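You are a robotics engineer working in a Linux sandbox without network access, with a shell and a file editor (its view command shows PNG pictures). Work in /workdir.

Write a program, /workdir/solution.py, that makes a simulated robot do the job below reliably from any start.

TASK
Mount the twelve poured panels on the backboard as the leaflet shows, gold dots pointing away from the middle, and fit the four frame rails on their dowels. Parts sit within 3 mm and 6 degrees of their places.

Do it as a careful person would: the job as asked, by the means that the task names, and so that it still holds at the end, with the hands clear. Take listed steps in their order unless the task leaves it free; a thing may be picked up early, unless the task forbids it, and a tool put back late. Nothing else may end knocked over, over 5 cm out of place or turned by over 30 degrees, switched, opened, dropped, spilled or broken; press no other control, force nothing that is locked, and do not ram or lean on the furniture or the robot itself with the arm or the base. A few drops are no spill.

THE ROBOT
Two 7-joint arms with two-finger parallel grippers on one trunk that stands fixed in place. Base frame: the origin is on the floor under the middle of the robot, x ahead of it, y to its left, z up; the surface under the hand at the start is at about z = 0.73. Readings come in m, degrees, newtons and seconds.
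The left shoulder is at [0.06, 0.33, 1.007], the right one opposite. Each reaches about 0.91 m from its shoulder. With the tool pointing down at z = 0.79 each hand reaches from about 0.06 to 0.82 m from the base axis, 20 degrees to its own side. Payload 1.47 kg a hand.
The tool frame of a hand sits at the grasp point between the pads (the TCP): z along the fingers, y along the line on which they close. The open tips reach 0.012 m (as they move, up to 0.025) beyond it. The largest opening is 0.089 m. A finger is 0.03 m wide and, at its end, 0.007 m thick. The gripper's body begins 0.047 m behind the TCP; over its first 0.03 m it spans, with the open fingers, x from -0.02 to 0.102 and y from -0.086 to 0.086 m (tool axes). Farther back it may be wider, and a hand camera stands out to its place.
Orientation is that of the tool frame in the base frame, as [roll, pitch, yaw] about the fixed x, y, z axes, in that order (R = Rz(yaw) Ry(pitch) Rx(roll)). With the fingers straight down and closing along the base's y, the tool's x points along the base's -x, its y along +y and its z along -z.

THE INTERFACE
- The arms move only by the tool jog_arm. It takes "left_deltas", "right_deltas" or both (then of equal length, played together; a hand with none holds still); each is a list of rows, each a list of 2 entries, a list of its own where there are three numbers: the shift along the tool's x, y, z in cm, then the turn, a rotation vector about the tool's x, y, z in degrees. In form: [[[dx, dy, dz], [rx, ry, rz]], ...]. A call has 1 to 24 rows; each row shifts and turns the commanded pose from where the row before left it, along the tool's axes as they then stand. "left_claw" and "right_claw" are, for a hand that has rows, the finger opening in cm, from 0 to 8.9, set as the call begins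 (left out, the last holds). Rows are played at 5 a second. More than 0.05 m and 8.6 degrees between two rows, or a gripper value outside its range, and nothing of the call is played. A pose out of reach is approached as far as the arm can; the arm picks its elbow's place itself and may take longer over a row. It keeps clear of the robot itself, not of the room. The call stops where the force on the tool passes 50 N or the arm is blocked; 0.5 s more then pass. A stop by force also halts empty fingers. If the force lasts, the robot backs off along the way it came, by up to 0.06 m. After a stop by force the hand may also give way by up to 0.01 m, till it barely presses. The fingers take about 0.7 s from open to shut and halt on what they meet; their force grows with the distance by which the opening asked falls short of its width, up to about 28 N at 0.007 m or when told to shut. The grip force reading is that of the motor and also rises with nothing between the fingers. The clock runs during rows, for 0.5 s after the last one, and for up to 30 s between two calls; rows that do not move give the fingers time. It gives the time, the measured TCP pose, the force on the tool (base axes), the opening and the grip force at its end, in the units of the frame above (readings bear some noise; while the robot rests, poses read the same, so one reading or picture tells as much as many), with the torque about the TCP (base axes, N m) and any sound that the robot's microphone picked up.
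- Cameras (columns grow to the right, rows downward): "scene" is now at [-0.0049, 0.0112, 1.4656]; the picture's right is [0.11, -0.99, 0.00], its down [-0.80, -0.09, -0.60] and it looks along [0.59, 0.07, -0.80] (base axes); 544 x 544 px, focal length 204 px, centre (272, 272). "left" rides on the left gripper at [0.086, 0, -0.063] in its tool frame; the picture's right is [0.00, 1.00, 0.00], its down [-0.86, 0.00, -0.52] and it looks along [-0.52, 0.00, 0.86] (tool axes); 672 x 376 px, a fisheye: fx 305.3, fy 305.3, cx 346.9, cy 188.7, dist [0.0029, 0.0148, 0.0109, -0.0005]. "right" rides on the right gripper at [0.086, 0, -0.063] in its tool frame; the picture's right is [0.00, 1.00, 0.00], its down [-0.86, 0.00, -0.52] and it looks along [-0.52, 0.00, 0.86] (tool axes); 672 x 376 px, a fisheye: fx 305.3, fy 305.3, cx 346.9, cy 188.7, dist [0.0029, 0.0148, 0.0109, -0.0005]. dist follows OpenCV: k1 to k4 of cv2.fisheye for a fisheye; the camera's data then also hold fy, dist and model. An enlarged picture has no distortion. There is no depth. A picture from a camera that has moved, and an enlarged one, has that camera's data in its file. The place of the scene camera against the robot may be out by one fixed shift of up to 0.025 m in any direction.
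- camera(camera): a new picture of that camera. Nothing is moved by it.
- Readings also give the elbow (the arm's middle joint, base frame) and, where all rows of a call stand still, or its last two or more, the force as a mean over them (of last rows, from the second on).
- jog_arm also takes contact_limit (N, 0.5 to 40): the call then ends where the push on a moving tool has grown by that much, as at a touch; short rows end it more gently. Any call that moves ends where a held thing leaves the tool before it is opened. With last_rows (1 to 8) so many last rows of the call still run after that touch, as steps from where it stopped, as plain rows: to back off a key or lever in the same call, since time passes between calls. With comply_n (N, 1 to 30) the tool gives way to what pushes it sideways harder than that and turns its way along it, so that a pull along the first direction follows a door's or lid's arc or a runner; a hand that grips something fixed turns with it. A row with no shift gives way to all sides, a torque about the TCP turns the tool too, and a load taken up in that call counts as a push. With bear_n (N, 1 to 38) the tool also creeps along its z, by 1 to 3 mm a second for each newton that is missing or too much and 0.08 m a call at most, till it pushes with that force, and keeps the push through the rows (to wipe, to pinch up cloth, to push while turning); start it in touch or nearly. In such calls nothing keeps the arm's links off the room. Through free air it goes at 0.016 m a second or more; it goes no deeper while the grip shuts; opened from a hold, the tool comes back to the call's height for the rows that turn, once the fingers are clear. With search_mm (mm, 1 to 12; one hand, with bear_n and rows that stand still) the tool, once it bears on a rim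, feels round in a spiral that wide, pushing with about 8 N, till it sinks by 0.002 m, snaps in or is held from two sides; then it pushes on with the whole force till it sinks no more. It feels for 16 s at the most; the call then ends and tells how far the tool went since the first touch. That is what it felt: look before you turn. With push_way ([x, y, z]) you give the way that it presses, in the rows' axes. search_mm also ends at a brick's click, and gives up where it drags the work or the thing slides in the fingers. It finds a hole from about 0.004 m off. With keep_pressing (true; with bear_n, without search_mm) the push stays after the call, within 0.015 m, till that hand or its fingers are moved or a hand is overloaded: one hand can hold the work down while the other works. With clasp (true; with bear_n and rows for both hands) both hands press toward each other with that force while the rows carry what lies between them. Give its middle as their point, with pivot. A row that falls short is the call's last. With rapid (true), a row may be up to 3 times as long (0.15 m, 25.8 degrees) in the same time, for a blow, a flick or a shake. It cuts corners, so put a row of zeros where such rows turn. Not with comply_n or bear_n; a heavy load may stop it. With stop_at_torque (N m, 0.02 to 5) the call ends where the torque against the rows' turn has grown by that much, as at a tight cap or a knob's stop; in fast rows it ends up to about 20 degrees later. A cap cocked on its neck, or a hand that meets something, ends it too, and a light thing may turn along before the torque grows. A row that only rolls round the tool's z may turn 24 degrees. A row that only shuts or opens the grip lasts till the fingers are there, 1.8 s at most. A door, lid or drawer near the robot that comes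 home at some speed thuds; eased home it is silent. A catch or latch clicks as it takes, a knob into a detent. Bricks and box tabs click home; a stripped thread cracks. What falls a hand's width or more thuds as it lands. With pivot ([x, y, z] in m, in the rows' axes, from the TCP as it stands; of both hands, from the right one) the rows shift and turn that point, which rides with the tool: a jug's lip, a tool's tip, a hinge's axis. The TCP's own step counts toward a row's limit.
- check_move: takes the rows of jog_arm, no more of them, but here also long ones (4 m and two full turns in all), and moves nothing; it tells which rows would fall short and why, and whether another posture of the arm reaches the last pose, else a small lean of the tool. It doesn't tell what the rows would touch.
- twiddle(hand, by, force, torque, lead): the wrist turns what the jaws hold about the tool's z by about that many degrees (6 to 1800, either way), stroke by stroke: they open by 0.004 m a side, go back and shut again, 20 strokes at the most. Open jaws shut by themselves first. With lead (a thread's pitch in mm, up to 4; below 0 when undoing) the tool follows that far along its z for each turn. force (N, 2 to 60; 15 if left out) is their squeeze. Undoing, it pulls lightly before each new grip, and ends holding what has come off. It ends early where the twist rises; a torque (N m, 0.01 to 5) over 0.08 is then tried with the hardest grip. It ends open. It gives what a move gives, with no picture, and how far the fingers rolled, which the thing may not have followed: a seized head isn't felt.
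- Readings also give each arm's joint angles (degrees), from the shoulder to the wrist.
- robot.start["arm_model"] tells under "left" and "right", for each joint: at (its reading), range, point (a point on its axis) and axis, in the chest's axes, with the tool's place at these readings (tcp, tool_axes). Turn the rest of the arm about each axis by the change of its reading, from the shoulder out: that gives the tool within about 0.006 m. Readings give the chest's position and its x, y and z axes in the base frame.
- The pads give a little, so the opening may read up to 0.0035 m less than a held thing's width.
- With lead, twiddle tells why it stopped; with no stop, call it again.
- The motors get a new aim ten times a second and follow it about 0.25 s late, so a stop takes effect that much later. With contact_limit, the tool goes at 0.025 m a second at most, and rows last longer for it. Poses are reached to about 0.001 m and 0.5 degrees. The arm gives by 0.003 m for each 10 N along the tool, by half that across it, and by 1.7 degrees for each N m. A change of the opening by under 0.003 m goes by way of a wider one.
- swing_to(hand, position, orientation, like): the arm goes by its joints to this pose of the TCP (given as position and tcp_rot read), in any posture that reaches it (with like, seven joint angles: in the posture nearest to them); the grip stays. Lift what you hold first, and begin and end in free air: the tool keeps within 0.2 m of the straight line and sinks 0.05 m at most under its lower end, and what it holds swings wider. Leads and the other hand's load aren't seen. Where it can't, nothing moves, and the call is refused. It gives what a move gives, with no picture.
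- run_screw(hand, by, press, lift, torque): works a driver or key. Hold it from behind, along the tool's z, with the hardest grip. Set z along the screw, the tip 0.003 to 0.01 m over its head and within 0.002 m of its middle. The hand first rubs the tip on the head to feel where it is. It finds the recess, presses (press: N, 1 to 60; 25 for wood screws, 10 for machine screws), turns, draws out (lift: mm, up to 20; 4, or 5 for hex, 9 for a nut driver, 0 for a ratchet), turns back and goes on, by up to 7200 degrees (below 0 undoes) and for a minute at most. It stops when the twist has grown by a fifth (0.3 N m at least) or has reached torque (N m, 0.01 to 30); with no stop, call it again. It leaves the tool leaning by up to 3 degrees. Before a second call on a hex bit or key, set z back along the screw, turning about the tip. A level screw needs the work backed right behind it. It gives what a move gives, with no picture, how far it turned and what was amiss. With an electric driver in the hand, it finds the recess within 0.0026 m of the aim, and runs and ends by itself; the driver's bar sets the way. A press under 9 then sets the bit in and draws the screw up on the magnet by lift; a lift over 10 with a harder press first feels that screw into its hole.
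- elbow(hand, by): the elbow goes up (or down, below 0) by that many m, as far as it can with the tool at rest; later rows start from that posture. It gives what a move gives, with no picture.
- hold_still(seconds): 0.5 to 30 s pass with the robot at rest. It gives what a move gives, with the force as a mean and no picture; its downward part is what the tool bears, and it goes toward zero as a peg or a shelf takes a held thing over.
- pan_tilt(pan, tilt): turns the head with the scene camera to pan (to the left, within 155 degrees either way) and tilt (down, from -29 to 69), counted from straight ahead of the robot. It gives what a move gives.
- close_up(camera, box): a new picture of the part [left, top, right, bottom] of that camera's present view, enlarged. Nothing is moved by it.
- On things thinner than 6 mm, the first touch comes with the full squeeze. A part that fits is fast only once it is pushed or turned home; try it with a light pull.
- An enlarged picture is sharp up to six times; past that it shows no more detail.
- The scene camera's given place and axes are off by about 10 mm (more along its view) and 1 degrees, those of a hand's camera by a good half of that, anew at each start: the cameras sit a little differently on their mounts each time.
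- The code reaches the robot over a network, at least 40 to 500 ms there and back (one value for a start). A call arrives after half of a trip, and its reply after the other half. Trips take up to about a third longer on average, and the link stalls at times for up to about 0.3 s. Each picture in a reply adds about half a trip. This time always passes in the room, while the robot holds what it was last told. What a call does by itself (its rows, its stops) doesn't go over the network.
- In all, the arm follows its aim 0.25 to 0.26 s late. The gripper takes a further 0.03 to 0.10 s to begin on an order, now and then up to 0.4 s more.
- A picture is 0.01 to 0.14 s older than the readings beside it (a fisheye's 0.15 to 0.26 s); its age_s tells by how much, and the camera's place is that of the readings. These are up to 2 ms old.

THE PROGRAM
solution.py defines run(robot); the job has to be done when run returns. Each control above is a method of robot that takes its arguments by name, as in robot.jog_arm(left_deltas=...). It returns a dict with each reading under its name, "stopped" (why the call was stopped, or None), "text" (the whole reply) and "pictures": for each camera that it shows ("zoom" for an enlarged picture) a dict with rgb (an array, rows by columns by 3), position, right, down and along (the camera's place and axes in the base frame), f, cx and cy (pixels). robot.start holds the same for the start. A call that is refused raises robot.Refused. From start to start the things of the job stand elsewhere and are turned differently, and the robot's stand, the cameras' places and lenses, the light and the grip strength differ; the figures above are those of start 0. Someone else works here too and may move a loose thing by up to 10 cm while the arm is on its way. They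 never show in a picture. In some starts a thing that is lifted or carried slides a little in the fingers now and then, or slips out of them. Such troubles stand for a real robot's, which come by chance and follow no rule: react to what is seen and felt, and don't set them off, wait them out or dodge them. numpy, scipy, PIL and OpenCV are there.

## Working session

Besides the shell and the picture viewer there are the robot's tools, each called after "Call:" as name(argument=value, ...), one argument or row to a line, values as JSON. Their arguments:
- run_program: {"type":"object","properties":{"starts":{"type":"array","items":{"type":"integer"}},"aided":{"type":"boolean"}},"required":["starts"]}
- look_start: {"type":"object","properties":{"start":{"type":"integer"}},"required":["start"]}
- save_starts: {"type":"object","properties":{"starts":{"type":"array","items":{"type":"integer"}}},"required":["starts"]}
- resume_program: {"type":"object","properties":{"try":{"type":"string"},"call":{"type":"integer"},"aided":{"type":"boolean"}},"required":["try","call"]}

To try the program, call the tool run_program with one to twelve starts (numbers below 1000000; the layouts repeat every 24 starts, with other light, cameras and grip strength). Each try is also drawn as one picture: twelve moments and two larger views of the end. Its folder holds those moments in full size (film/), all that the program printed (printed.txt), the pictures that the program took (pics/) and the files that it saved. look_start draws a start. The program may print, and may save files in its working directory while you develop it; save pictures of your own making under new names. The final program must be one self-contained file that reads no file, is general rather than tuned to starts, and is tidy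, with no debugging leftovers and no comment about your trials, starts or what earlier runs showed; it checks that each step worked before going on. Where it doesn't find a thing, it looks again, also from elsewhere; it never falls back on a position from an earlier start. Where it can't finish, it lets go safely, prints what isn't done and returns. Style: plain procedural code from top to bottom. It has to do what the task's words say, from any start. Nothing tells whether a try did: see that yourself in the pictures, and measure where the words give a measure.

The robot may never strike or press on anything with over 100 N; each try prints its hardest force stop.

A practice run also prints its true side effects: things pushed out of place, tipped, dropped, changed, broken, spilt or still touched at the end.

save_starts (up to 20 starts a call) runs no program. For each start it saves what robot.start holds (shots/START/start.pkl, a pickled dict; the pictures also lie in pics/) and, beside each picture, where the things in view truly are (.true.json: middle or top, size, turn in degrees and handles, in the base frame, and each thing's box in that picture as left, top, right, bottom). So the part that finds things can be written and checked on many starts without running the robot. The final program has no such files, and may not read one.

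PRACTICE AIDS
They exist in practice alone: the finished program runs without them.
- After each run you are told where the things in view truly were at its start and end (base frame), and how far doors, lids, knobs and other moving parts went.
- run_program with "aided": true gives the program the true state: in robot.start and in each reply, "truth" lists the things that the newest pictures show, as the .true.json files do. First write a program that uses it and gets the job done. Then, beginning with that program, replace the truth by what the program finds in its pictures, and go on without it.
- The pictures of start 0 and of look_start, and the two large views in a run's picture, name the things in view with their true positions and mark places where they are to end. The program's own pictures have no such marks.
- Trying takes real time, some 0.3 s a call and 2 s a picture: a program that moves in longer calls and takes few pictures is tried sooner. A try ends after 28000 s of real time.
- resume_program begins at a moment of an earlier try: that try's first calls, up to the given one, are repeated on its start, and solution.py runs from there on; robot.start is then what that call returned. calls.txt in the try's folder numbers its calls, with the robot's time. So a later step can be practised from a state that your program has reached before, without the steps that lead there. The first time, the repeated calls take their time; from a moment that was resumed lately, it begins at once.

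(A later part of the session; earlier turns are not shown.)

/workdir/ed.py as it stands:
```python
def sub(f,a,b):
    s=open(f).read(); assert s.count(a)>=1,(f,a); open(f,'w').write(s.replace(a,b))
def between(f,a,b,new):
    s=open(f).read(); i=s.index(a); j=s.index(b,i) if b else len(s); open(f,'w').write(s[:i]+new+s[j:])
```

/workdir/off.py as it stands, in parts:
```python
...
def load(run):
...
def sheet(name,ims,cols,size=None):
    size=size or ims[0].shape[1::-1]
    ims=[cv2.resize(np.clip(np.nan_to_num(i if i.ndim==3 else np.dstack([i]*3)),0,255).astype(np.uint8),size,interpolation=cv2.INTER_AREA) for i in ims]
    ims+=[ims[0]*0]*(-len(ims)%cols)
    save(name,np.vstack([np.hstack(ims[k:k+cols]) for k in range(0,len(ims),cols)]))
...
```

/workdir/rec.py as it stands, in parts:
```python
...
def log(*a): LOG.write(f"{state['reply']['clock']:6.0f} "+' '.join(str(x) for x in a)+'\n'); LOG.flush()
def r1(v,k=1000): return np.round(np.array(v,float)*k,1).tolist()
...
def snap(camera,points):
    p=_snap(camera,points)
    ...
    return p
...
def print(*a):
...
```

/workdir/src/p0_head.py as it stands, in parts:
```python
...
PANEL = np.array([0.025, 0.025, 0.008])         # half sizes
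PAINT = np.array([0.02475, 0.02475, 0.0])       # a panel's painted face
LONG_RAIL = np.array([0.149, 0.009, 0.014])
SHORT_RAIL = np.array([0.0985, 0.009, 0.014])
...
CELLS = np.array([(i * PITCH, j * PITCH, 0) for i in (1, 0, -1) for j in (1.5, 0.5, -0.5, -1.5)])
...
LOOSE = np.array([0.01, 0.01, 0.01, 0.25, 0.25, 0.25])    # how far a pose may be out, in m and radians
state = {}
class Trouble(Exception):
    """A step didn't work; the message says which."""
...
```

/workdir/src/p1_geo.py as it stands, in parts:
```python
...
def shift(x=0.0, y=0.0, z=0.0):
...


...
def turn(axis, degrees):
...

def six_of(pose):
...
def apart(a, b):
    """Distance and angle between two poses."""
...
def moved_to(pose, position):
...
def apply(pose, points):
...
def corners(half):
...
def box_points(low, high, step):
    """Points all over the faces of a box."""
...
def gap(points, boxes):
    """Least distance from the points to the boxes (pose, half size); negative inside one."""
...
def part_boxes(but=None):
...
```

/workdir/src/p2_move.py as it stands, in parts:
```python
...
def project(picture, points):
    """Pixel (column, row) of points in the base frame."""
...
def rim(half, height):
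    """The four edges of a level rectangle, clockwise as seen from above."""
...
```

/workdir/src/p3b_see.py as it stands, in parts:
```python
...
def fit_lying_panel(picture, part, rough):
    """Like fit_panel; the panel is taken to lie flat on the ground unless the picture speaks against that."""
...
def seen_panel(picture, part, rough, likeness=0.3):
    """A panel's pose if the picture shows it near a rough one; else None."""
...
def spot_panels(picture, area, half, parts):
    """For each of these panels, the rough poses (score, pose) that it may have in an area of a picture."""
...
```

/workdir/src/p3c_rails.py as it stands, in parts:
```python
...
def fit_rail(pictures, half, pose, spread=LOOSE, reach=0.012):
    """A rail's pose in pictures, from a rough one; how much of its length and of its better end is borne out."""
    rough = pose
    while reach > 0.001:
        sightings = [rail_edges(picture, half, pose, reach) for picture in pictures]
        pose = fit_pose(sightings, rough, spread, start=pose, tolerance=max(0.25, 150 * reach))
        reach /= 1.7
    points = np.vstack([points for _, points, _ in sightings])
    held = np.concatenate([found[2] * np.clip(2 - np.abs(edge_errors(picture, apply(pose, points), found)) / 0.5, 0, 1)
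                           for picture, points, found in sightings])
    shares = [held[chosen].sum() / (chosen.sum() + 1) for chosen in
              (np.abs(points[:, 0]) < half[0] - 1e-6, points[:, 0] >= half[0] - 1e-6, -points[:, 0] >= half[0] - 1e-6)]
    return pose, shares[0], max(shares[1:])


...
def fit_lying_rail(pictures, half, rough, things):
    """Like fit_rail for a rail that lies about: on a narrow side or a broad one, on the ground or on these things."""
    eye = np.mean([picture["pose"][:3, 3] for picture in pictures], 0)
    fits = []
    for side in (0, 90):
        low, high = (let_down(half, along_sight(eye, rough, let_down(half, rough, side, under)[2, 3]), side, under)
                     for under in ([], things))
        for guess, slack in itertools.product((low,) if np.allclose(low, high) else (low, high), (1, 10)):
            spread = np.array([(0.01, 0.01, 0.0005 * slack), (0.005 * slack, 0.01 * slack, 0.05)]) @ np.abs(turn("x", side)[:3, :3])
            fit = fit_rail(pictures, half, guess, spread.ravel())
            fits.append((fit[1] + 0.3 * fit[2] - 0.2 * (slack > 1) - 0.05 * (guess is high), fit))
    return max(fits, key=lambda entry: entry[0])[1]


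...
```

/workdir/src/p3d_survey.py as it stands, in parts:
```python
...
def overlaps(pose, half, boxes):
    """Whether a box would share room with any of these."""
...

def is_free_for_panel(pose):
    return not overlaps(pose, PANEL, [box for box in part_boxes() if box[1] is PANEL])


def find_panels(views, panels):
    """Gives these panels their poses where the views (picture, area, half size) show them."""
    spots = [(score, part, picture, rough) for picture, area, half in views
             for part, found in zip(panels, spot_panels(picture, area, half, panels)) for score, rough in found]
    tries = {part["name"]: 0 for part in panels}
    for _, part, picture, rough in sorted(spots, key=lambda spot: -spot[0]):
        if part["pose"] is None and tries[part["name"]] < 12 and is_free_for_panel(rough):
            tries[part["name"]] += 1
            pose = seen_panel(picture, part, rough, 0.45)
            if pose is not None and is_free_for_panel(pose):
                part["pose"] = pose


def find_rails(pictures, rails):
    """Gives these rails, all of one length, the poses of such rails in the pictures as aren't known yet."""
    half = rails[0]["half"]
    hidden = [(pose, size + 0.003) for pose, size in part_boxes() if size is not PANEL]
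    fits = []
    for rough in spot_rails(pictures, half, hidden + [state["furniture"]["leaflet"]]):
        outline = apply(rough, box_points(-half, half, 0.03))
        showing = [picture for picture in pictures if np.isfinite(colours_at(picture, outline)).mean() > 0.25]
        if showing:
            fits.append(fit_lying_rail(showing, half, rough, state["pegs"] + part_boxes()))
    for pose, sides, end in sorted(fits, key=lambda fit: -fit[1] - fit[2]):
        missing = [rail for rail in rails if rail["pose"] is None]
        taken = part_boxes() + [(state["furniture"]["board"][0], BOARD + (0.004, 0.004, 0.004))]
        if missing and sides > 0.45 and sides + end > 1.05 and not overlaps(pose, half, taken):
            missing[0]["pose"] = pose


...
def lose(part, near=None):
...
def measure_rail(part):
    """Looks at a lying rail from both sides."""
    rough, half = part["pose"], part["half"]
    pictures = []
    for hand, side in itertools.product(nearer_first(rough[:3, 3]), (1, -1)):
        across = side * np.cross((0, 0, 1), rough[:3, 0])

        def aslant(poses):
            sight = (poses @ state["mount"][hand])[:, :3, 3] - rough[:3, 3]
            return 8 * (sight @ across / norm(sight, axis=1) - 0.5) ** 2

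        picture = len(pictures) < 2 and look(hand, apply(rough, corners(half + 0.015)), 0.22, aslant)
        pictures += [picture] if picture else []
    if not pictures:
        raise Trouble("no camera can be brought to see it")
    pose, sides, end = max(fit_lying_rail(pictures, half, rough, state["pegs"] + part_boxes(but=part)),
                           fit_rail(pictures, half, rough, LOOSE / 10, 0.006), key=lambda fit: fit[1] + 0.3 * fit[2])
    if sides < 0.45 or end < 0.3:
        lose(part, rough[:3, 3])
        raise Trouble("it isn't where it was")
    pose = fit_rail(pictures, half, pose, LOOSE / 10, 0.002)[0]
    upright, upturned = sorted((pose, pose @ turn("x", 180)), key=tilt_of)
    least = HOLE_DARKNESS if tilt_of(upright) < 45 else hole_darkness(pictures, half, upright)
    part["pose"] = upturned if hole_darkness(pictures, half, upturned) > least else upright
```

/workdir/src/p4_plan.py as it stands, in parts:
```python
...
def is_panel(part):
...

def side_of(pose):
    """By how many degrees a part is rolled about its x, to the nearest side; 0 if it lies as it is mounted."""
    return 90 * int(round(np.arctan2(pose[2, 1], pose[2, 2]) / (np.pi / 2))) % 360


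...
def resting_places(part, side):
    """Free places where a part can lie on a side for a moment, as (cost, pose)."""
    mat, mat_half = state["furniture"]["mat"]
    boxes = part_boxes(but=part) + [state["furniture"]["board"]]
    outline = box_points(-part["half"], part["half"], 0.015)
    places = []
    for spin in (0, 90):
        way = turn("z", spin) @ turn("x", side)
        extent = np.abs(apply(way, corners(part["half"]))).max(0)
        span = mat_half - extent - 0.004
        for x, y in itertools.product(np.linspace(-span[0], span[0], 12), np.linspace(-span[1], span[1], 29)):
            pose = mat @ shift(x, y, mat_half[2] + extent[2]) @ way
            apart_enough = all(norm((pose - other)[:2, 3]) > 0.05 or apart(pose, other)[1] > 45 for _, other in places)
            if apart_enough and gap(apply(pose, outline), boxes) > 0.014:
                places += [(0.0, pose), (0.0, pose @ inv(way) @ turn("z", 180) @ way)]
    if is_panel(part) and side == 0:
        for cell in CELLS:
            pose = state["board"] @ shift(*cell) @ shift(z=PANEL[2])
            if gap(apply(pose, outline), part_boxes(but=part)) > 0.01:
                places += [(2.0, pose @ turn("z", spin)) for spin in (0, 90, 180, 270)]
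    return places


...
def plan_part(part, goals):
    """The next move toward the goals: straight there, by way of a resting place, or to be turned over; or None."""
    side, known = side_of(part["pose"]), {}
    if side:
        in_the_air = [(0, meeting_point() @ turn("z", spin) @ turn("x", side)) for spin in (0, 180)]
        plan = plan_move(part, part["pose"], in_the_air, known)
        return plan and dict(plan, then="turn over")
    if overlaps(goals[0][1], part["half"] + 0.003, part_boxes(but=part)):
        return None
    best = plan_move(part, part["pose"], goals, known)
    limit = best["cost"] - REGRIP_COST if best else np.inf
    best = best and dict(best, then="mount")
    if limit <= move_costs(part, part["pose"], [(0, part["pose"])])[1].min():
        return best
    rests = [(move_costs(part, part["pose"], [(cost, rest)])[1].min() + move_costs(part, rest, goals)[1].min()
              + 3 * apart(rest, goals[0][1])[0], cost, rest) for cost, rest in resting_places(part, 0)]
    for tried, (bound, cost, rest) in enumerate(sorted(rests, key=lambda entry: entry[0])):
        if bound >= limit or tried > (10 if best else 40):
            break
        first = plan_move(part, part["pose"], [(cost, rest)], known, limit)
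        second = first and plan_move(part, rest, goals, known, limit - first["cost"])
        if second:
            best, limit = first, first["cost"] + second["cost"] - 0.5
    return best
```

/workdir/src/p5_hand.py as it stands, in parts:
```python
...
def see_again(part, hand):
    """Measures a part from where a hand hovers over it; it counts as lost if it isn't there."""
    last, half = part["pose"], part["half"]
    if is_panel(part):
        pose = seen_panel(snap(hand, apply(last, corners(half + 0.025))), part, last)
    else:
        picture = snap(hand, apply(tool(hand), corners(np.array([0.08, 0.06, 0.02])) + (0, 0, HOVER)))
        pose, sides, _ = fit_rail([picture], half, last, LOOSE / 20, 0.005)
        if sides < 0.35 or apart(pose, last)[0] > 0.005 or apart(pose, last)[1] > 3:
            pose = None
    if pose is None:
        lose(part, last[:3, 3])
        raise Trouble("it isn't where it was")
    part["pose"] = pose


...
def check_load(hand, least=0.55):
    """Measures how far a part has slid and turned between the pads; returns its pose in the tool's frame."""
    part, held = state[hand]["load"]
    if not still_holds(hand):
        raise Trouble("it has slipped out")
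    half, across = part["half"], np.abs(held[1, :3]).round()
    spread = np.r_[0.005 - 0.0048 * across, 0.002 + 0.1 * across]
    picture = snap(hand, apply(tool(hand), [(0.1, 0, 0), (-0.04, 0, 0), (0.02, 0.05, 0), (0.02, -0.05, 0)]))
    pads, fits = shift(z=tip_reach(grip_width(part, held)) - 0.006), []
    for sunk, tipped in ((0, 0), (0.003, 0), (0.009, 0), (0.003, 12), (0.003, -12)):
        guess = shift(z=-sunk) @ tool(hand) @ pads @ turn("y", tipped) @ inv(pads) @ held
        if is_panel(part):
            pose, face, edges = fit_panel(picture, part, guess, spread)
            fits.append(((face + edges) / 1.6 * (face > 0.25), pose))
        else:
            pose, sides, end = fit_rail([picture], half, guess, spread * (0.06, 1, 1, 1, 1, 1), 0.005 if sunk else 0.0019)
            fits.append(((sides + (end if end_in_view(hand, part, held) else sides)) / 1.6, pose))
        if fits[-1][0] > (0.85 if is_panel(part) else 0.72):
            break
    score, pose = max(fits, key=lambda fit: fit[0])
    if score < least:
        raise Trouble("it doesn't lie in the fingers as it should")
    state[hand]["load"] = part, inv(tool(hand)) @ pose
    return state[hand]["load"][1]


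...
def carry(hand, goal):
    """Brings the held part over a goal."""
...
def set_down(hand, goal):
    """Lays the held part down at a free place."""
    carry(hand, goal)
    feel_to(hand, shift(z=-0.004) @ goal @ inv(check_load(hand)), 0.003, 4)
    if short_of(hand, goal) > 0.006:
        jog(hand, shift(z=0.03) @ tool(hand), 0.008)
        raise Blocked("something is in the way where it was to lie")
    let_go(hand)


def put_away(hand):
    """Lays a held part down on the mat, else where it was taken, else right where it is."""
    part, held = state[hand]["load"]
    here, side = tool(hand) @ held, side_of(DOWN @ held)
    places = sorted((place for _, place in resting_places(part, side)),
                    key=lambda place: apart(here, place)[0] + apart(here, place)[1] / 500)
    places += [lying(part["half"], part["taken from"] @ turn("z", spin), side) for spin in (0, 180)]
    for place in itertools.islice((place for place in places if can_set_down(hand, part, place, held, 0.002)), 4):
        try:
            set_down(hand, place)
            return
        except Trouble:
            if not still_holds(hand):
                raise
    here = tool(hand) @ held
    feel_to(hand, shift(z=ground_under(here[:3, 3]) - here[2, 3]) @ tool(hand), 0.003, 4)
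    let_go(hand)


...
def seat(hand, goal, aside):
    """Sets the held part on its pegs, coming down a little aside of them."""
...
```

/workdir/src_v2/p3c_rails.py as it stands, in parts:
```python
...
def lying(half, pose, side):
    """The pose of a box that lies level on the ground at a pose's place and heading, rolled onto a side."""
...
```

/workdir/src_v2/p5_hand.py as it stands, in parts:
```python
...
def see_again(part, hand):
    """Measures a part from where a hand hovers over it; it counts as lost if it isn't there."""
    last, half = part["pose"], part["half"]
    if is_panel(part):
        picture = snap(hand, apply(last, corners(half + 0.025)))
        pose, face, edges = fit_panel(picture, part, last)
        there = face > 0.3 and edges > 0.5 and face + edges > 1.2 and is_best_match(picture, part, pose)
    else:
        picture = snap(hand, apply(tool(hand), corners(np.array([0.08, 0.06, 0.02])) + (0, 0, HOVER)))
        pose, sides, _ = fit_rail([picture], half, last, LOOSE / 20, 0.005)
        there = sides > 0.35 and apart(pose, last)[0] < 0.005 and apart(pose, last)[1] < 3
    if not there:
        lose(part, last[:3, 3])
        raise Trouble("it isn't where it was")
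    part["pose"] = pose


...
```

```bash
cd /workdir; cat src/p6_job.py; cat rec.py drop.py build.sh lg.sh off.py ed.py; ls; ls -d runs/* 2>/dev/null | tail -30
```

```text
# ---------------------------------------------------------------- the job

def list_places():
    """The places in the order of the work, each with the parts that suit it."""
    board = state["board"]
    places = [{"name": panel["name"], "pose": board @ shift(*cell) @ shift(z=PANEL[2]), "parts": [panel],
               "aside": np.zeros(3)} for panel, cell in zip(state["parts"], CELLS)]
    for name, half, x, y in (("far", LONG_RAIL, 0.108, 0), ("left", SHORT_RAIL, 0, 0.14),
                             ("right", SHORT_RAIL, 0, -0.14), ("near", LONG_RAIL, -0.108, 0)):
        places.append({"name": f"the {name} rail", "pose": board @ shift(x, y, half[2]) @ turn("z", 90 * (y == 0)),
                       "parts": [part for part in state["parts"] if part["half"] is half],
                       "aside": -0.003 * (x <= 0) * board[:3, 0]})
    return places


def is_in_place(part, place):
    if part["pose"] is None or part["name"] != place["parts"][0]["name"]:
        return False
    errors = [six_of(inv(place["pose"] @ turn("z", spin)) @ part["pose"]) for spin in ((0,) if is_panel(part) else (0, 180))]
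    return any(norm(six[:2]) < 0.0026 and abs(six[2]) < 0.003 and norm(six[3:]) < np.radians(3.5) for six in errors)


def is_filled(place):
    return any(is_in_place(part, place) for part in place["parts"])


def is_loose(part):
    return not any(is_in_place(part, place) for place in state["places"])


def make_room(part, place):
    """Plans to lay aside a loose part that is close to this one or to its place; returns it with the plan."""
    outline = np.vstack([apply(pose, box_points(-part["half"], part["half"], 0.01)) for pose in (part["pose"], place["pose"])])
    near = [(gap(outline, [(other["pose"], other["half"])]), other) for other in state["parts"]
            if other is not part and other["pose"] is not None and is_loose(other)]
    for distance, other in sorted(near, key=lambda entry: entry[0]):
        if distance < 0.03:
            rests = [rest for rest in resting_places(other, side_of(other["pose"]))
                     if gap(outline, [(rest[1], other["half"])]) > 0.04]
            plan = rests and plan_move(other, other["pose"], rests[::1 + len(rests) // 30], {})
            if plan:
                return other, plan
    state["felt"] = []
    lose(part, part["pose"][:3, 3])
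    raise Trouble("there is no way to take it to its place")


def advance(part, place):
    """Makes one move with a part toward its place, and looks at the outcome."""
    if not is_panel(part):
        measure_rail(part)
    if is_filled(place):
        return
    plan = plan_part(part, seats(part, place["pose"]))
    if plan is None:
        part, plan = make_room(part, place)
    state["tried"].append((plan["hand"], plan["take"]))
    plan = come_to(part, plan)
    if plan is None or is_filled(place):
        return
    pick_up(part, plan)
    hand = plan["hand"]
    if plan["then"] == "mount":
        seat(hand, plan["goal"], place["aside"])
    elif plan["then"] == "rest":
        set_down(hand, plan["goal"])
    else:
        hand = hand_over(hand)
        put_away(hand)
    see_again(part, hand)


def effort(part, place):
    """About how hard it is to bring a part to a place."""
    return 50 if side_of(part["pose"]) else min(40, move_costs(part, part["pose"], seats(part, place["pose"]))[1].min())


def fill(place):
    """Works at a place until a part sits there, or until too much has gone wrong."""
    state["tried"], troubles = [], 0
    for _ in range(14):
        try:
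            recover()
            for part in place["parts"]:
                if part["pose"] is None and not is_filled(place):
                    search(part)
            loose = [part for part in place["parts"] if part["pose"] is not None and is_loose(part)]
            if is_filled(place) or not loose or troubles > 5:
                return
            advance(min(loose, key=lambda part: effort(part, place)), place)
        except Trouble as trouble:
            print(f"{place['name']}: {trouble}")
            troubles += 1
            for part in state["parts"]:
                if isinstance(trouble, Blocked) and is_loose(part):
                    lose(part)


def inspect():
    """Looks at the work from several sides; a part that doesn't show in its place counts as lost."""
    recover()
    pictures = [look_at_board(hand, FRAME + 0.005, yaw, lean) for hand in HANDS for yaw, lean in ((190, 24), (270, 12))]
    pictures = [picture for picture in pictures if picture]
    if not pictures:
        raise Trouble("no camera can be brought to see the work")
    for place, part in itertools.product(state["places"], state["parts"]):
        if not is_in_place(part, place):
            continue
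        if is_panel(part):
            poses = (seen_panel(picture, part, place["pose"]) for picture in pictures)
        else:
            pose, sides, _ = fit_rail(pictures, part["half"], part["pose"], LOOSE / 5, 0.004)
            poses = [pose if sides > 0.5 else None]
        if not any(is_in_place(dict(part, pose=pose), place) for pose in poses):
            lose(part, place["pose"][:3, 3])


def persist(step, *arguments):
    """Tries a step up to three times; returns whether it worked."""
    for _ in range(3):
        try:
            step(*arguments)
            return True
        except Trouble as trouble:
            print(f"{step.__name__}: {trouble}")
    return False


def complete(places):
    """Fills these places and checks them, going over them again where something is amiss."""
    for _ in range(3):
        for place in places:
            fill(place)
        persist(inspect)
        if all(is_filled(place) for place in places):
            return


def run(robot):
    state.clear()
    state.update(robot=robot, reply=robot.start, parts=[], places=[], felt=[], tried=[])
    learn_arms(robot.start)
    learn_cameras(robot.start)
    if not (persist(find_board) and persist(calibrate) and persist(read_leaflet)):
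        print("Not done: the panels and the rails.")
        return
    state["parts"] += [{"name": name, "half": half, "pose": None}
                       for name, half in (("long rail", LONG_RAIL), ("short rail", SHORT_RAIL)) * 2]
    state["places"] = list_places()
    complete(state["places"][:len(CELLS)])
    complete(state["places"])
    persist(recover)
    for hand in HANDS:
        persist(park, hand)
    missing = [place["name"] for place in state["places"] if not is_filled(place)]
    print(f"Not done: {', '.join(missing)}." if missing else "The panels and the rails are in their places.")


import pickle, time, traceback
REC={'pics':[],'tag':'cal'}; LOG=open('log.txt','w'); T0=time.time()
def log(*a): LOG.write(f"{state['reply']['clock']:6.0f} "+' '.join(str(x) for x in a)+'\n'); LOG.flush()
def r1(v,k=1000): return np.round(np.array(v,float)*k,1).tolist()
def p6(T): s=six_of(T); return str(r1(s[:3])+r1(s[3:],57.3))
_snap=snap
def snap(camera,points):
    p=_snap(camera,points)
    REC['pics'].append(dict({k:v for k,v in p.items() if k not in('rgb','smooth')},png=cv2.imencode('.png',p['rgb'])[1],tag=REC['tag'],poses=[q['pose'] for q in state['parts']],load=state[camera]['load'] and state[camera]['load'][1],clock=state['reply']['clock'],
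       width=state['reply'].get(camera+'_width')))
    return p
NCALL=[0]
_call=call
def call(name,**k):
    try: r=_call(name,**k); NCALL[0]+=1
    except Refusal as e: log('REFUSED',str(e)[:200]); raise
    if (r.get('stopped') and k.get('contact_limit') not in(4,6)) or 'bear_n' in k or r.get('sound'):
        h=k.get('hand') or ('left' if 'left_deltas' in k else 'right')
        log('    ',name,{a:b for a,b in k.items() if a in('bear_n','comply_n','search_mm','contact_limit')},str(r['stopped'])[:110],'F',r[h+'_force'],'z',r[h+'_position'][2],r.get('sound',''))
    return r
def wrap(name,before=None,after=None):
    f=globals()[name]
    def g(*a,**k):
        b=before(*a,**k) if before else None
        r=f(*a,**k)
        if after: after(r,b,*a,**k)
        return r
    globals()[name]=g
def desc(part,plan):
    if not plan: return 'NONE'
    g=turn('x',side_of(part['pose']))@inv(plan['held'])
    return f"{plan['hand']} cost {plan['cost']:.1f} lean {np.degrees(np.arcsin(g[2,0])):.0f} off {r1(g[:3,3])} roll {apart(plan['take'],part['pose']@inv(plan['held']))[1]:.0f} open {plan['opening']:.3f} {plan['then']}"+(f" slant {tilt_of(plan['goal']):.0f}" if plan['then']=='mount' else ' '+p6(inv(state['board'])@plan['goal']))
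def tag(t): REC['tag']=t
wrap('calibrate',None,lambda r,b:log('board',p6(state['board'])))
wrap('read_leaflet',lambda:tag('leaflet'),lambda r,b:(log('leaflet',p6(inv(state['board'])@state['furniture']['leaflet'][0])),REC.update(faces=[p['face'] for p in state['parts']])))
wrap('survey',lambda *a,**k:tag('survey'),lambda r,b,m,*a,**k:log('survey',len(m),'pic',len(REC['pics'])-1,'missing',[p['name'] for p in state['parts'] if p['pose'] is None]))
wrap('plan_part',lambda part,goals:time.time(),lambda r,b,part,goals:log('PLAN',part['name'],p6(part['pose']),desc(part,r),f'{time.time()-b:.0f}s'))
LAST={}
wrap('fit_lying_panel',None,lambda r,b,*a,**k:LAST.update(fit=r1(r[1:],1)))
wrap('fit_panel',None,lambda r,b,*a,**k:LAST.update(fit=r1(r[1:],1)))
wrap('fit_rail',None,lambda r,b,*a,**k:LAST.update(fit=LAST.get('fit',[])[-4:]+r1(r[1:],1)))
wrap('see_again',lambda part,hand:part['pose'],lambda r,b,part,hand:log('  see',len(REC['pics'])-1,p6(inv(b)@part['pose']),LAST.pop('fit')))
wrap('measure_rail',lambda part:part['pose'],lambda r,b,part:log('  measure',len(REC['pics'])-1,p6(inv(b)@part['pose']),LAST.pop('fit')))
wrap('check_load',lambda hand,*a:state[hand]['load'][1],lambda r,b,hand,*a:log('  load',len(REC['pics'])-1,p6(r@inv(b)),LAST.pop('fit'),float(reading(hand,'width'))))
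wrap('short_of',None,lambda r,b,hand,goal:log('  short',p6(inv(goal)@tool(hand)@state[hand]['load'][1])))
wrap('inspect',lambda:tag('inspect'),lambda r,b:log('INSPECT pic',len(REC['pics'])-1,'not filled',[p['name'] for p in state['places'] if not is_filled(p)],LAST.pop('fit',0)))
wrap('fill',lambda place:(tag(place['name']),is_filled(place))[1],lambda r,b,place:b or log('DONE' if is_filled(place) else 'NOT DONE',place['name'],[p6(inv(place['pose'])@p['pose']) for p in place['parts'] if is_in_place(p,place)]))
wrap('hand_over',lambda h:log('  hand over from',h),lambda r,b,h:log('  handed over'))
wrap('make_room',None,lambda r,b,*a:log('ROOM',r[0]['name'],p6(r[0]['pose']),desc(*r)))
_print=print
def print(*a):
    _print(*a); tb=traceback.format_exc().splitlines()
    log('TROUBLE',*a,[l.split()[-1] for l in tb if 'File' in l and l.split()[-1] not in('g','fill')],'pic',len(REC['pics'])-1,LAST.get('fit'))
_run=run
def run(robot):
    try: _run(robot)
    except Exception: log('CRASH',traceback.format_exc()); _print('CRASH')
    finally:
        REC['state']={k:v for k,v in state.items() if k in('board','mount','parts','furniture','balance')}
        pickle.dump(REC,open('rec.pkl','wb')); log('END real',round(time.time()-T0),'pics',len(REC['pics']))


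RNG=np.random.default_rng(int(time.time()*1000)%100000); DROPS={}
_travel=travel
def travel(hand,goal):
    load=state[hand]['load']
    if load and DROPS.get(id(load[0]),0)<(1 if is_panel(load[0]) else 2) and RNG.random()<(0.3 if is_panel(load[0]) else 0.7):
        legs=route_from_here(hand,goal,400); steps=[s for l in legs or [] for s in l]
        if len(steps)>2:
            DROPS[id(load[0])]=DROPS.get(id(load[0]),0)+1
            k=int(len(steps)*RNG.uniform(0.4,1)); k=min(max(k,1),len(steps)-1)
            for s in steps[:k]: swing(hand,*s)
            log('DROP',load[0]['name'],p6(inv(state['board'])@tool(hand)@load[1]))
            jog(hand,steps[k][0],0.012,opening=float(reading(hand,'width'))+0.004)
            set_fingers(hand,0)
            if still_holds(hand): log('still held')
            else: raise Trouble('dropped on purpose')
    _travel(hand,goal)
cd /workdir; cat src/p*.py rec.py $1 > solution.py; python lint.py solution.py; date
# lg.sh run from to
awk -v a=$2 -v b=$3 '$1>=a && $1<=b' runs/$1*/log.txt | grep -v "comply_n\|  short" | sed 's/\.0\b//g; s/, /,/g; s/  */ /g; s/-0\b\([],]\)/0\1/g; s/ of row /r/g; s/panel /p/g' | cut -c1-${4:-170}
import sys,pickle,time,glob
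SRC=sorted(glob.glob('/workdir/src/p*.py'))
for f in SRC+['/workdir/devlib.py']: exec(compile(open(f).read(),f,'exec'))
np.set_printoptions(suppress=True,linewidth=160,precision=4)
def load(run):
    d=glob.glob(f'/workdir/runs/{run}*')[0]; R=pickle.load(open(d+'/rec.pkl','rb')); n=int(d.split('start')[-1])
    st=pickle.load(open(f'/workdir/shots/{n%24}/start.pkl','rb'))
    state.clear(); state.update(reply=st,parts=[],felt=[]); learn_arms(st); learn_cameras(st)
    state.update(R['state']); f=dict(state['furniture']); set_board(state['board']); state['furniture']=f; state['tried']=[]; state['mount']['scene']=np.eye(4)
    for p in R['pics']:
        p['rgb']=cv2.imdecode(p.pop('png'),1); p['smooth']={}
        p['pose']=p['base']@state['mount'][p['camera']]
    R['n']=n
    if 'balance' not in R['state']:
        for c in ('left','right','scene'):
            g=[]
            for p in R['pics']:
                if p['camera']==c and p['tag']=='cal':
                    g.append(np.nanmedian(sample(cv2.blur(p['rgb'].astype(np.float32),(9,9)),project(p,apply(state['board'],CELLS[:8]-(PITCH/2,0,0)))),0))
            if g: state['balance'][c]=g[-1].mean()/g[-1]
    if 'faces' in R:
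        for p,f in zip(state['parts'],R['faces']): p['face']=f
    return R
def save(name,im): cv2.imwrite('/workdir/v/'+name+'.png',np.clip(np.nan_to_num(im),0,255).astype(np.uint8)[...,::-1] if im.ndim==3 else np.clip(np.nan_to_num(im),0,255).astype(np.uint8))
def sheet(name,ims,cols,size=None):
    size=size or ims[0].shape[1::-1]
    ims=[cv2.resize(np.clip(np.nan_to_num(i if i.ndim==3 else np.dstack([i]*3)),0,255).astype(np.uint8),size,interpolation=cv2.INTER_AREA) for i in ims]
    ims+=[ims[0]*0]*(-len(ims)%cols)
    save(name,np.vstack([np.hstack(ims[k:k+cols]) for k in range(0,len(ims),cols)]))
def recal(R):
    P=[p for p in R['pics'] if p['tag']=='cal' and p['camera']!='scene']
    for c in HANDS:
        p=[p for p in P if p['camera']==c][0]; state['mount'][c]=inv(p['base'])@camera_pose(p)
    state['mount']['scene']=np.eye(4)
    for p in P: p['pose']=p['base']@state['mount'][p['camera']]
    P=[p for p in P if shows_board(p)]; m=fit_cameras(P)
    for p in R['pics']: p['pose']=p['base']@state['mount'][p['camera']]; p['smooth']={}
    return m
def perr(pose,t):
    yaw=np.degrees(np.arctan2(pose[1,0]-pose[0,1],pose[0,0]+pose[1,1]))
    e=(yaw-t['yaw']-(0 if 'rail' in t['name'] else 90)+180)%360-180
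    if 'rail' in t['name']: e=(np.degrees(np.arctan2(pose[1,0],pose[0,0]))-t['yaw']+90)%180-90
    return np.r_[1000*(pose[:3,3]-t['centre']),e,tilt_of(pose),t['tilt']].round(1)

RUNS=['009_start44','009_start46']+['011_start%d'%n for n in (41,30,39,31,28,33)]
TILES=((0.42,-0.14),(0.42,0.08),(0.17,0.08),(0.17,-0.14),(-0.17,-0.14),(-0.17,0.08),(-0.42,0.08),(-0.42,-0.14))
def rerr(pose,R):
    t=min([t for t in R['truth'] if 'rail' in t['name']],key=lambda t:norm(pose[:3,3]-t['centre']))
    e=1000*(pose[:3,3]-t['centre']); ax=pose[:3,0]
    return f"{t['name'][:5]} al{e@ax:5.1f} ac{e@np.cross([0,0,1],ax):5.1f} z{e[2]:5.1f} yaw{perr(pose,t)[3]:5.1f} tilt {tilt_of(pose):3.0f}/{t['tilt']:3.0f}"
def draw_rail(p,half,pose,reach=0.0015):
    im=p['rgb'].copy(); _,pts,found=rail_edges(p,half,pose,reach)
    e=np.abs(edge_errors(p,apply(pose,pts),found))
    for u,v,c,x in zip(project(p,apply(pose,pts)),found[0],found[2],e):
        cv2.circle(im,tuple(u.round().astype(int)),3,(0,255,0) if c>0.5 and x<0.7 else (255,0,0) if c<=0.5 else (0,0,255),-1)
    return im
def sub(f,a,b):
    s=open(f).read(); assert s.count(a)>=1,(f,a); open(f,'w').write(s.replace(a,b))
def between(f,a,b,new):
    s=open(f).read(); i=s.index(a); j=s.index(b,i) if b else len(s); open(f,'w').write(s[:i]+new+s[j:])
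boards.pkl
build.sh
cal0.pkl
cal_off.py
cal_off2.py
dbg.py
devlib.py
drop.py
ds.py
ed.py
ex1.py
ex2.py
ex3.py
geo.py
lg.sh
lib0.py
lint.py
mn.py
mock.py
mont.py
o1.txt
o2.txt
off.py
pics
plantest.py
rec.py
reg.py
reg0.txt
reg1.txt
reg2.txt
runs
shots
solution.py
src
src_v1
src_v2
start0
summ.py
t.py
t1.py
t2.py
v
runs/013_start49
runs/013_start52
runs/013_start53
runs/013_start54
runs/013_start57
runs/013_start60
runs/013_start63
runs/013_start65
runs/013_start68
runs/013_start70
runs/014_start52
runs/014_start54
runs/014_start57
runs/014_start60
runs/014_start63
runs/014_start65
runs/014_start68
runs/014_start70
runs/015_start25
runs/015_start26
runs/015_start29
runs/015_start55
runs/015_start56
runs/015_start58
runs/016_start73
runs/016_start74
runs/016_start77
runs/016_start79
runs/016_start80
runs/016_start82
```

```bash
cd /workdir; cp -r src src_v3; export OMP_NUM_THREADS=1 OPENBLAS_NUM_THREADS=1
cat > t.py <<'E'
exec(open('off.py').read())
R=load('016_start80')
for p in state['parts']:
    p['half']=PANEL if p['half'][0]<0.03 else LONG_RAIL if p['half'][0]>0.12 else SHORT_RAIL
for k in (31,32,33,157):
    p=R['pics'][k]; print(k,p['tag'],p['camera'],p['pose'][:3,3],[i for i,q in enumerate(p['poses']) if q is None])
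E
python t.py; sh lg.sh 016_start80 0 5000 | grep -n "DROP\|TROUBLE\|survey" | head -40
```

```text
31 panel 3 of row 1 right [ 0.7852 -0.4075  0.8892] [2]
32 survey right [ 0.6764 -0.2152  1.0607] [2]
33 survey right [ 0.6156 -0.2951  1.061 ] [2]
157 panel 3 of row 1 right [ 0.6679 -0.123   0.8819] [9]
3: 159 survey 8 pic 19 missing []
21: 336 DROP p3r1 [42,-230.8,50.5,9.2,6.5,-66.9]
22: 341 TROUBLE p3r1: dropped on purpose ['advance','seat','carry','travel'] pic 31 None
23: 352 survey 1 pic 32 missing ['p3r1']
24: 374 survey 4 pic 36 missing ['p3r1']
25: 427 survey 8 pic 44 missing ['p3r1']
26: 481 survey 8 pic 52 missing ['p3r1']
27: 527 survey 8 pic 60 missing ['p3r1']
32: 560 TROUBLE p4r1: it didn't come up in the fingers ['advance','pick_up'] pic 61 None
33: 569 survey 1 pic 62 missing ['p3r1']
38: 603 TROUBLE p4r1: something is in the way where it was to lie ['advance','set_down'] pic 65 None
44: 652 TROUBLE p4r1: the right hand fell short ['advance','seat','carry','travel','travel','follow','swing'] pic 68 None
47: 730 survey 8 pic 77 missing ['p2r3']
51: 794 DROP p1r2 [-38.8,-10.9,50.2,0.4,0.1,-6.3]
52: 799 TROUBLE p1r2: dropped on purpose ['advance','seat','carry','travel'] pic 79 None
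53: 809 survey 1 pic 80 missing ['p2r3']
66: 879 TROUBLE p2r2: it has slipped out ['advance','seat','check_load'] pic 88 None
67: 889 survey 1 pic 89 missing ['p2r3']
79: 988 DROP p4r2 [33.1,97.2,52.2,12.9,0.4,137.3]
80: 992 TROUBLE p4r2: dropped on purpose ['advance','set_down','carry','travel'] pic 96 None
81: 1004 survey 1 pic 97 missing ['p2r3']
92: 1080 DROP p1r3 [-44.2,197.4,49.2,0,0,-2.6]
93: 1084 TROUBLE p1r3: dropped on purpose ['advance','seat','carry','travel'] pic 104 None
94: 1096 survey 1 pic 105 missing ['p2r3']
102: 1184 survey 8 pic 118 missing ['p2r3']
103: 1238 survey 8 pic 126 missing ['p2r3']
104: 1287 survey 8 pic 134 missing ['p2r3']
109: 1330 DROP p3r3 [-77.9,159,50.3,-0.3,0.5,-45.4]
110: 1334 TROUBLE p3r3: dropped on purpose ['advance','seat','carry','travel'] pic 136 None
111: 1344 survey 1 pic 137 missing ['p2r3']
113: 1352 TROUBLE p3r3: it isn't where it was ['advance','come_to','see_again'] pic 138 [0.3,0.5]
114: 1358 survey 1 pic 139 missing ['p2r3']
125: 1443 DROP p4r3 [-138.7,-227.4,49.8,-0.6,0.1,40.9]
126: 1447 TROUBLE p4r3: dropped on purpose ['advance','seat','carry','travel'] pic 146 None
127: 1457 survey 1 pic 147 missing ['p2r3']
145: 1648 survey 8 pic 170 missing []
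150: 1677 TROUBLE p2r3: the right hand was stopped: stopped (right hand): the held thing left the tool; the commanded pose is now the measured one ['advance','seat','carry','
151: 1688 survey 1 pic 173 missing []
172: 1907 DROP short rail [-0.6,172.3,55.2,-0.1,0.1,-134.9]
173: 1911 TROUBLE the left rail: dropped on purpose ['advance','seat','carry','travel'] pic 193 None
```

```bash
cd /workdir; export OMP_NUM_THREADS=1 OPENBLAS_NUM_THREADS=1
cat >> off.py <<'E'
def relink():
    for p in state['parts']: p['half']=PANEL if p['half'][0]<0.03 else LONG_RAIL if p['half'][0]>0.12 else SHORT_RAIL
def at(R,k):
    relink()
    for p,q in zip(state['parts'],R['pics'][k]['poses']): p['pose']=q
    return R['pics'][k]
def p6(T): s=six_of(T); return str((s*[1000,1000,1000,57.3,57.3,57.3]).round(1).tolist())
def draw_panel(p,pose,col=(0,255,0),im=None):
    im=p['rgb'].copy() if im is None else im
    cv2.polylines(im,[project(p,apply(pose,rim(PAINT,PANEL[2])[:,0])).round().astype(np.int32)],True,col,2); return im
def crop(p,im,c,r=0.06):
    u=project(p,c+corners(np.array([r,r,0.005]))); lo=np.maximum(u.min(0),0).astype(int); hi=u.max(0).astype(int); return im[lo[1]:hi[1],lo[0]:hi[0]]
E
cat > t.py <<'E'
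exec(open('off.py').read())
R=load('016_start80'); ims=[]
c=apply(state['board'],[0.042,-0.2308,-0.002])
for k in (32,33,34,35,36):
    p=at(R,k); part=state['parts'][2]
    area=moved_to(state['board'],c)
    S=sorted(spot_panels(p,area,np.array([.12,.12]),[part])[0],key=lambda s:-s[0])
    im=p['rgb'].copy()
    for s,r in S[:3]:
        f=fit_lying_panel(p,part,r); print(k,round(s,2),p6(inv(state['board'])@r),is_free_for_panel(r),'->',p6(inv(state['board'])@f[0]),np.round(f[1:],2),is_free_for_panel(f[0]))
        draw_panel(p,f[0],im=im)
    ims.append(crop(p,im,c,0.08))
print(p6(inv(state['board'])@state['parts'][3]['pose']))
sheet('a',ims,3,(400,400))
E
python t.py
```

```text
32 0.86 [32.0, -203.3, -2.0, 0.0, -0.0, -60.0] False -> [33.1, -205.0, 5.5, -12.6, -20.9, -54.3] [0.86 0.92] True
32 0.53 [89.5, -165.8, -2.0, -0.0, 0.0, 60.0] True -> [87.2, -162.7, -2.1, 0.0, 0.0, 49.1] [0.36 0.12] True
32 0.5 [-78.0, -295.8, -2.0, -0.0, -0.0, -120.0] True -> [-77.7, -294.9, -2.0, -0.0, -0.0, -121.7] [0.36 0.02] True
33 0.92 [34.5, -198.3, -2.0, -0.0, -0.0, -45.0] False -> [32.7, -205.6, 7.5, -12.4, -22.7, -54.4] [0.92 1.  ] True
33 0.57 [59.5, -338.3, -2.0, -0.0, 0.0, 75.0] False -> [61.7, -335.1, -0.8, 23.7, -12.4, 77.6] [0.38 0.28] False
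33 0.56 [92.0, -135.8, -2.0, -0.0, -0.0, 30.0] True -> [86.0, -137.3, 8.0, 0.0, 0.0, 34.1] [0.44 0.1 ] True
34 0.8 [34.5, -200.8, -2.0, -0.0, -0.0, -45.0] False -> [31.3, -204.8, 12.4, -10.7, -29.9, -53.7] [0.66 0.47] True
34 0.56 [87.0, -163.3, -2.0, -0.0, 0.0, 60.0] True -> [84.1, -162.8, -2.1, 0.0, 0.0, 56.8] [0.41 0.13] True
34 0.54 [122.0, -210.8, -2.0, -0.0, -0.0, -30.0] True -> [128.7, -210.4, -13.0, 0.0, 0.0, -32.1] [0.39 0.07] True
35 0.86 [32.0, -203.3, -2.0, 0.0, -0.0, -60.0] False -> [32.8, -205.3, 4.9, -11.1, -21.6, -54.6] [0.78 0.67] True
35 0.57 [77.0, -178.3, -2.0, 0.0, -0.0, -105.0] True -> [84.2, -180.3, -1.9, 0.0, -0.0, -92.2] [0.21 0.37] True
35 0.53 [-10.5, -228.3, -2.0, 0.0, -0.0, -105.0] True -> [-11.7, -222.1, -2.0, -0.0, 0.0, -118.3] [0.17 0.07] True
36 0.91 [32.0, -200.8, -2.0, 0.0, -0.0, -60.0] False -> [32.8, -204.8, 4.5, -12.3, -22.6, -54.4] [0.88 1.  ] True
36 0.61 [77.0, -223.3, -2.0, -0.0, 0.0, 135.0] False -> [77.9, -223.6, -1.9, -0.0, 0.0, 137.4] [0.42 0.22] False
36 0.61 [67.0, -333.3, -2.0, -0.0, 0.0, 75.0] False -> [63.5, -334.1, -1.9, 0.0, 0.0, 81.1] [0.34 0.21] False
[6.6, 447.5, -4.2, -2.0, -28.7, -170.3]
```

View /workdir/v/a.png

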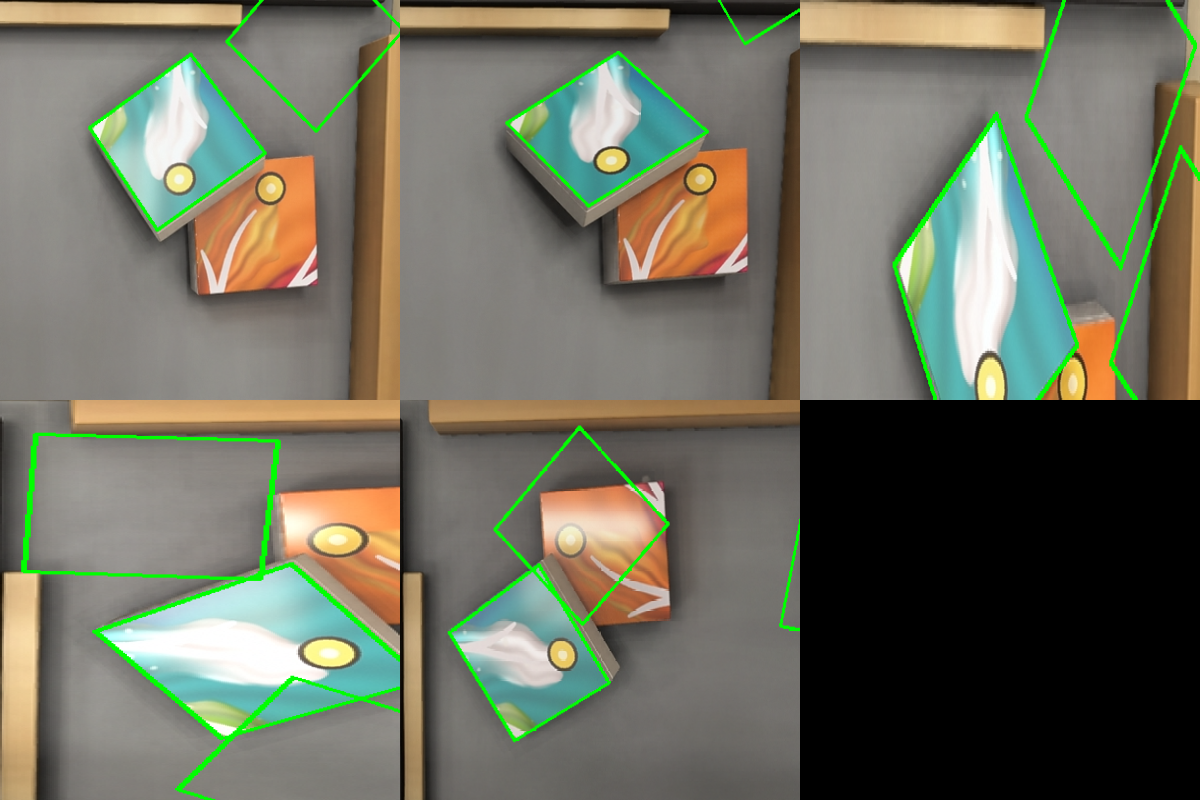

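```bash
cd /workdir; export OMP_NUM_THREADS=1 OPENBLAS_NUM_THREADS=1
cat > t1.py <<'E'
from ed import *
# swings
sub('src/p2_move.py','''            return False
    return True


def follow''','''            return False
    return np.abs(steps[-1][1] - angles).max() < 120


def follow''')
# survey filter
between('src/p3d_survey.py','def is_free_for_panel','def find_panels','')
between('src/p3d_survey.py','    for _, part, picture, rough in sorted(spots','def find_rails','''    for score, part, picture, rough in sorted(spots, key=lambda spot: -spot[0]):
        if part["pose"] is None and tries[part["name"]] < 12:
            if score > 0.7 or not overlaps(rough, PANEL, [box for box in part_boxes() if box[1] is PANEL]):
                tries[part["name"]] += 1
                part["pose"] = seen_panel(picture, part, rough, 0.45)


''')
# covered parts
sub('src/p4_plan.py','''def side_of(pose):''','''def is_covered(part):
    """Whether another part lies or leans on this one."""
    lifted = apply(shift(z=0.008) @ part["pose"], box_points(-part["half"], part["half"], 0.005))
    return gap(lifted, part_boxes(but=part)) < -0.004


def side_of(pose):''')
sub('src/p4_plan.py','''    side, known = side_of(part["pose"]), {}
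    if side:''','''    side, known = side_of(part["pose"]), {}
    if is_covered(part):
        return None
    if side:''')
# resting places
sub('src/p4_plan.py','''                places += [(0.0, pose), (0.0, pose @ inv(way) @ turn("z", 180) @ way)]''','''                near_edge = 20 * max(0.0, extent[0] - x - 0.11)
                places += [(near_edge, pose), (near_edge, pose @ inv(way) @ turn("z", 180) @ way)]''')
sub('src/p5_hand.py','''    places = sorted((place for _, place in resting_places(part, side)),
                    key=lambda place: apart(here, place)[0] + apart(here, place)[1] / 500)
''','''    rests = sorted(resting_places(part, side), key=lambda rest: rest[0] + np.dot(apart(here, rest[1]), (10, 0.02)))
    places = [place for _, place in rests]
''')
sub('src/p5_hand.py','''    """Lays the held part down at a free place."""
    carry(hand, goal)
''','''    """Lays the held part down at a free place."""
    if is_panel(state[hand]["load"][0]) and norm(apply(state["board"], CELLS)[:, :2] - goal[:2, 3], axis=1).min() < 0.001:
        seat(hand, goal, np.zeros(3))
        return
    carry(hand, goal)
''')
# hover fallback
sub('src/p5_hand.py','''        pose = seen_panel(snap(hand, apply(last, corners(half + 0.025))), part, last)
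    else:''','''        picture = snap(hand, apply(last, corners(half + 0.025)))
        part["pose"] = seen_panel(picture, part, last)
        if part["pose"] is None:
            find_panels([(picture, lying(PANEL, last, 0), np.full(2, 0.02))], [part])
    else:''')
sub('src/p5_hand.py','''        pose, sides, _ = fit_rail([picture], half, last, LOOSE / 20, 0.005)
        if sides < 0.35 or apart(pose, last)[0] > 0.005 or apart(pose, last)[1] > 3:
            pose = None
    if pose is None:
        lose(part, last[:3, 3])
        raise Trouble("it isn't where it was")
    part["pose"] = pose
''','''        pose, sides, _ = fit_rail([picture], half, last, LOOSE / 20, 0.005)
        part["pose"] = pose if sides > 0.35 and np.all(np.less(apart(pose, last), (0.005, 3))) else None
    if part["pose"] is None:
        lose(part, last[:3, 3])
        raise Trouble("it isn't where it was")
''')
# both ends
sub('src/p3c_rails.py','''how much of its length and of its better end is borne out."""''','''how much is borne out of its length and of its ends, sorted."""''')
sub('src/p3c_rails.py','return pose, shares[0], max(shares[1:])','return pose, shares[0], sorted(shares[1:])')
sub('src/p3c_rails.py','fit[1] + 0.3 * fit[2] - 0.2 * (slack','fit[1] + 0.3 * fit[2][1] - 0.2 * (slack')
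sub('src/p3d_survey.py','''    for pose, sides, end in sorted(fits, key=lambda fit: -fit[1] - fit[2]):''','''    for pose, sides, ends in sorted(fits, key=lambda fit: -fit[1] - sum(fit[2])):''')
sub('src/p3d_survey.py','sides + end > 1.05','sides + ends[1] > 1.05')
sub('src/p3d_survey.py','pose, sides, end = max(fit_lying_rail','pose, sides, ends = max(fit_lying_rail')
sub('src/p3d_survey.py','''                           fit_rail(pictures, half, rough, LOOSE / 10, 0.006), key=lambda fit: fit[1] + 0.3 * fit[2])
    if sides < 0.45 or end < 0.3:''','''                            fit_rail(pictures, half, rough, LOOSE / 10, 0.006), key=lambda fit: fit[1] + 0.3 * fit[2][1])
    if sides < 0.45 or ends[1] < 0.3:''')
sub('src/p5_hand.py','pose, sides, end = fit_rail([picture], half, guess','pose, sides, ends = fit_rail([picture], half, guess')
sub('src/p5_hand.py','(end if end_in_view','(ends[1] if end_in_view')
sub('rec.py',"+r1(r[1:],1)))\nwrap('see_again'","+r1([r[1]]+r[2],1)))\nwrap('see_again'")
sub('rec.py',"LAST.get('fit',[])[-4:]","LAST.get('fit',[])[-3:]")
E
python t1.py
cat > t.py <<'E'
exec(open('off.py').read())
import re,os
out=[]
for d in sorted(glob.glob('runs/014*')+glob.glob('runs/016*')):
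    L=[l for l in open(d+'/log.txt') if ' measure ' in l]
    if not L: continue
    R=load(d[5:]); relink()
    row=[]
    for l in L:
        k=int(l.split()[2])
        if k+1>=len(R['pics']): continue
        a,b=R['pics'][k]['poses'],R['pics'][k+1]['poses']
        ch=[i for i in range(12,16) if a[i] is not None and b[i] is not None and not np.allclose(a[i],b[i])]
        if not ch: continue
        i=ch[0]; f=fit_rail(R['pics'][k-1:k+1],state['parts'][i]['half'],b[i],LOOSE/10,0.006)
        row.append(f"{k}:{'LS'[i%2]} {f[1]:.2f} {f[2][0]:.2f} {f[2][1]:.2f}")
    print(d[5:],' | '.join(row))
E
python t.py
```

```text
Traceback (most recent call last):
  File "/workdir/t.py", line 12, in <module>
    a,b=R['pics'][k]['poses'],R['pics'][k+1]['poses']
        ~~~~~~~~~~~~^^^^^^^^^
KeyError: 'poses'
```

```bash
cd /workdir; export OMP_NUM_THREADS=1 OPENBLAS_NUM_THREADS=1
sed -i "s/glob.glob('runs\/014\*')+//" t.py; python t.py
```

```text
016_start73 136:L 0.90 0.00 0.89 | 141:L 0.98 0.89 0.89 | 146:L 0.95 0.58 0.76 | 153:S 0.99 0.84 0.89 | 160:S 0.90 0.00 0.89 | 167:L 0.97 0.89 0.89
016_start74 127:L 0.97 0.00 0.89 | 131:L 0.97 0.12 0.89 | 138:S 0.98 0.86 0.89 | 145:S 0.99 0.88 0.89 | 150:S 0.99 0.82 0.86 | 157:S 0.95 0.87 0.89 | 165:S 0.96 0.24 0.89 | 172:L 0.95 0.02 0.78 | 187:S 0.98 0.28 0.66 | 192:S 0.93 0.03 0.86 | 211:L 0.97 0.68 0.89 | 219:L 0.96 0.73 0.85 | 224:L 0.97 0.62 0.88
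016_start77 92:L 0.92 0.18 0.74 | 99:S 0.95 0.89 0.89 | 104:S 0.81 0.00 0.89 | 113:S 0.97 0.37 0.72 | 118:S 0.99 0.86 0.89 | 153:S 0.96 0.44 0.56 | 190:S 0.94 0.00 0.89 | 226:L 0.98 0.76 0.83 | 235:L 0.99 0.85 0.86 | 303:S 0.98 0.03 0.89 | 311:S 0.92 0.11 0.89 | 325:S 0.95 0.26 0.89 | 330:S 0.95 0.15 0.82 | 344:S 0.92 0.21 0.89 | 355:S 0.91 0.27 0.75 | 360:S 0.93 0.19 0.89 | 415:S 0.97 0.21 0.84 | 429:S 0.95 0.12 0.89 | 434:S 0.94 0.15 0.85 | 448:S 0.92 0.19 0.85 | 466:S 0.99 0.24 0.89 | 474:S 0.97 0.18 0.84 | 492:S 0.99 0.28 0.89 | 500:S 0.95 0.09 0.89
016_start79 126:L 0.97 0.89 0.89 | 135:S 0.92 0.36 0.89 | 140:S 0.96 0.82 0.85 | 147:S 0.99 0.87 0.88 | 154:S 0.95 0.89 0.89 | 161:L 0.89 0.22 0.87
016_start80 184:L 0.93 0.38 0.89 | 191:S 0.98 0.76 0.82 | 196:S 0.94 0.16 0.89 | 203:S 0.88 0.78 0.78 | 208:S 0.98 0.78 0.89 | 215:L 0.97 0.89 0.89
016_start82 123:L 0.98 0.86 0.89 | 130:S 0.97 0.89 0.89 | 135:S 0.98 0.48 0.70 | 140:S 0.99 0.81 0.89 | 151:S 0.99 0.84 0.89 | 158:S 0.98 0.67 0.89 | 169:S 0.99 0.73 0.89 | 177:S 0.97 0.54 0.89 | 182:S 0.96 0.37 0.83 | 189:L 0.96 0.85 0.86
```

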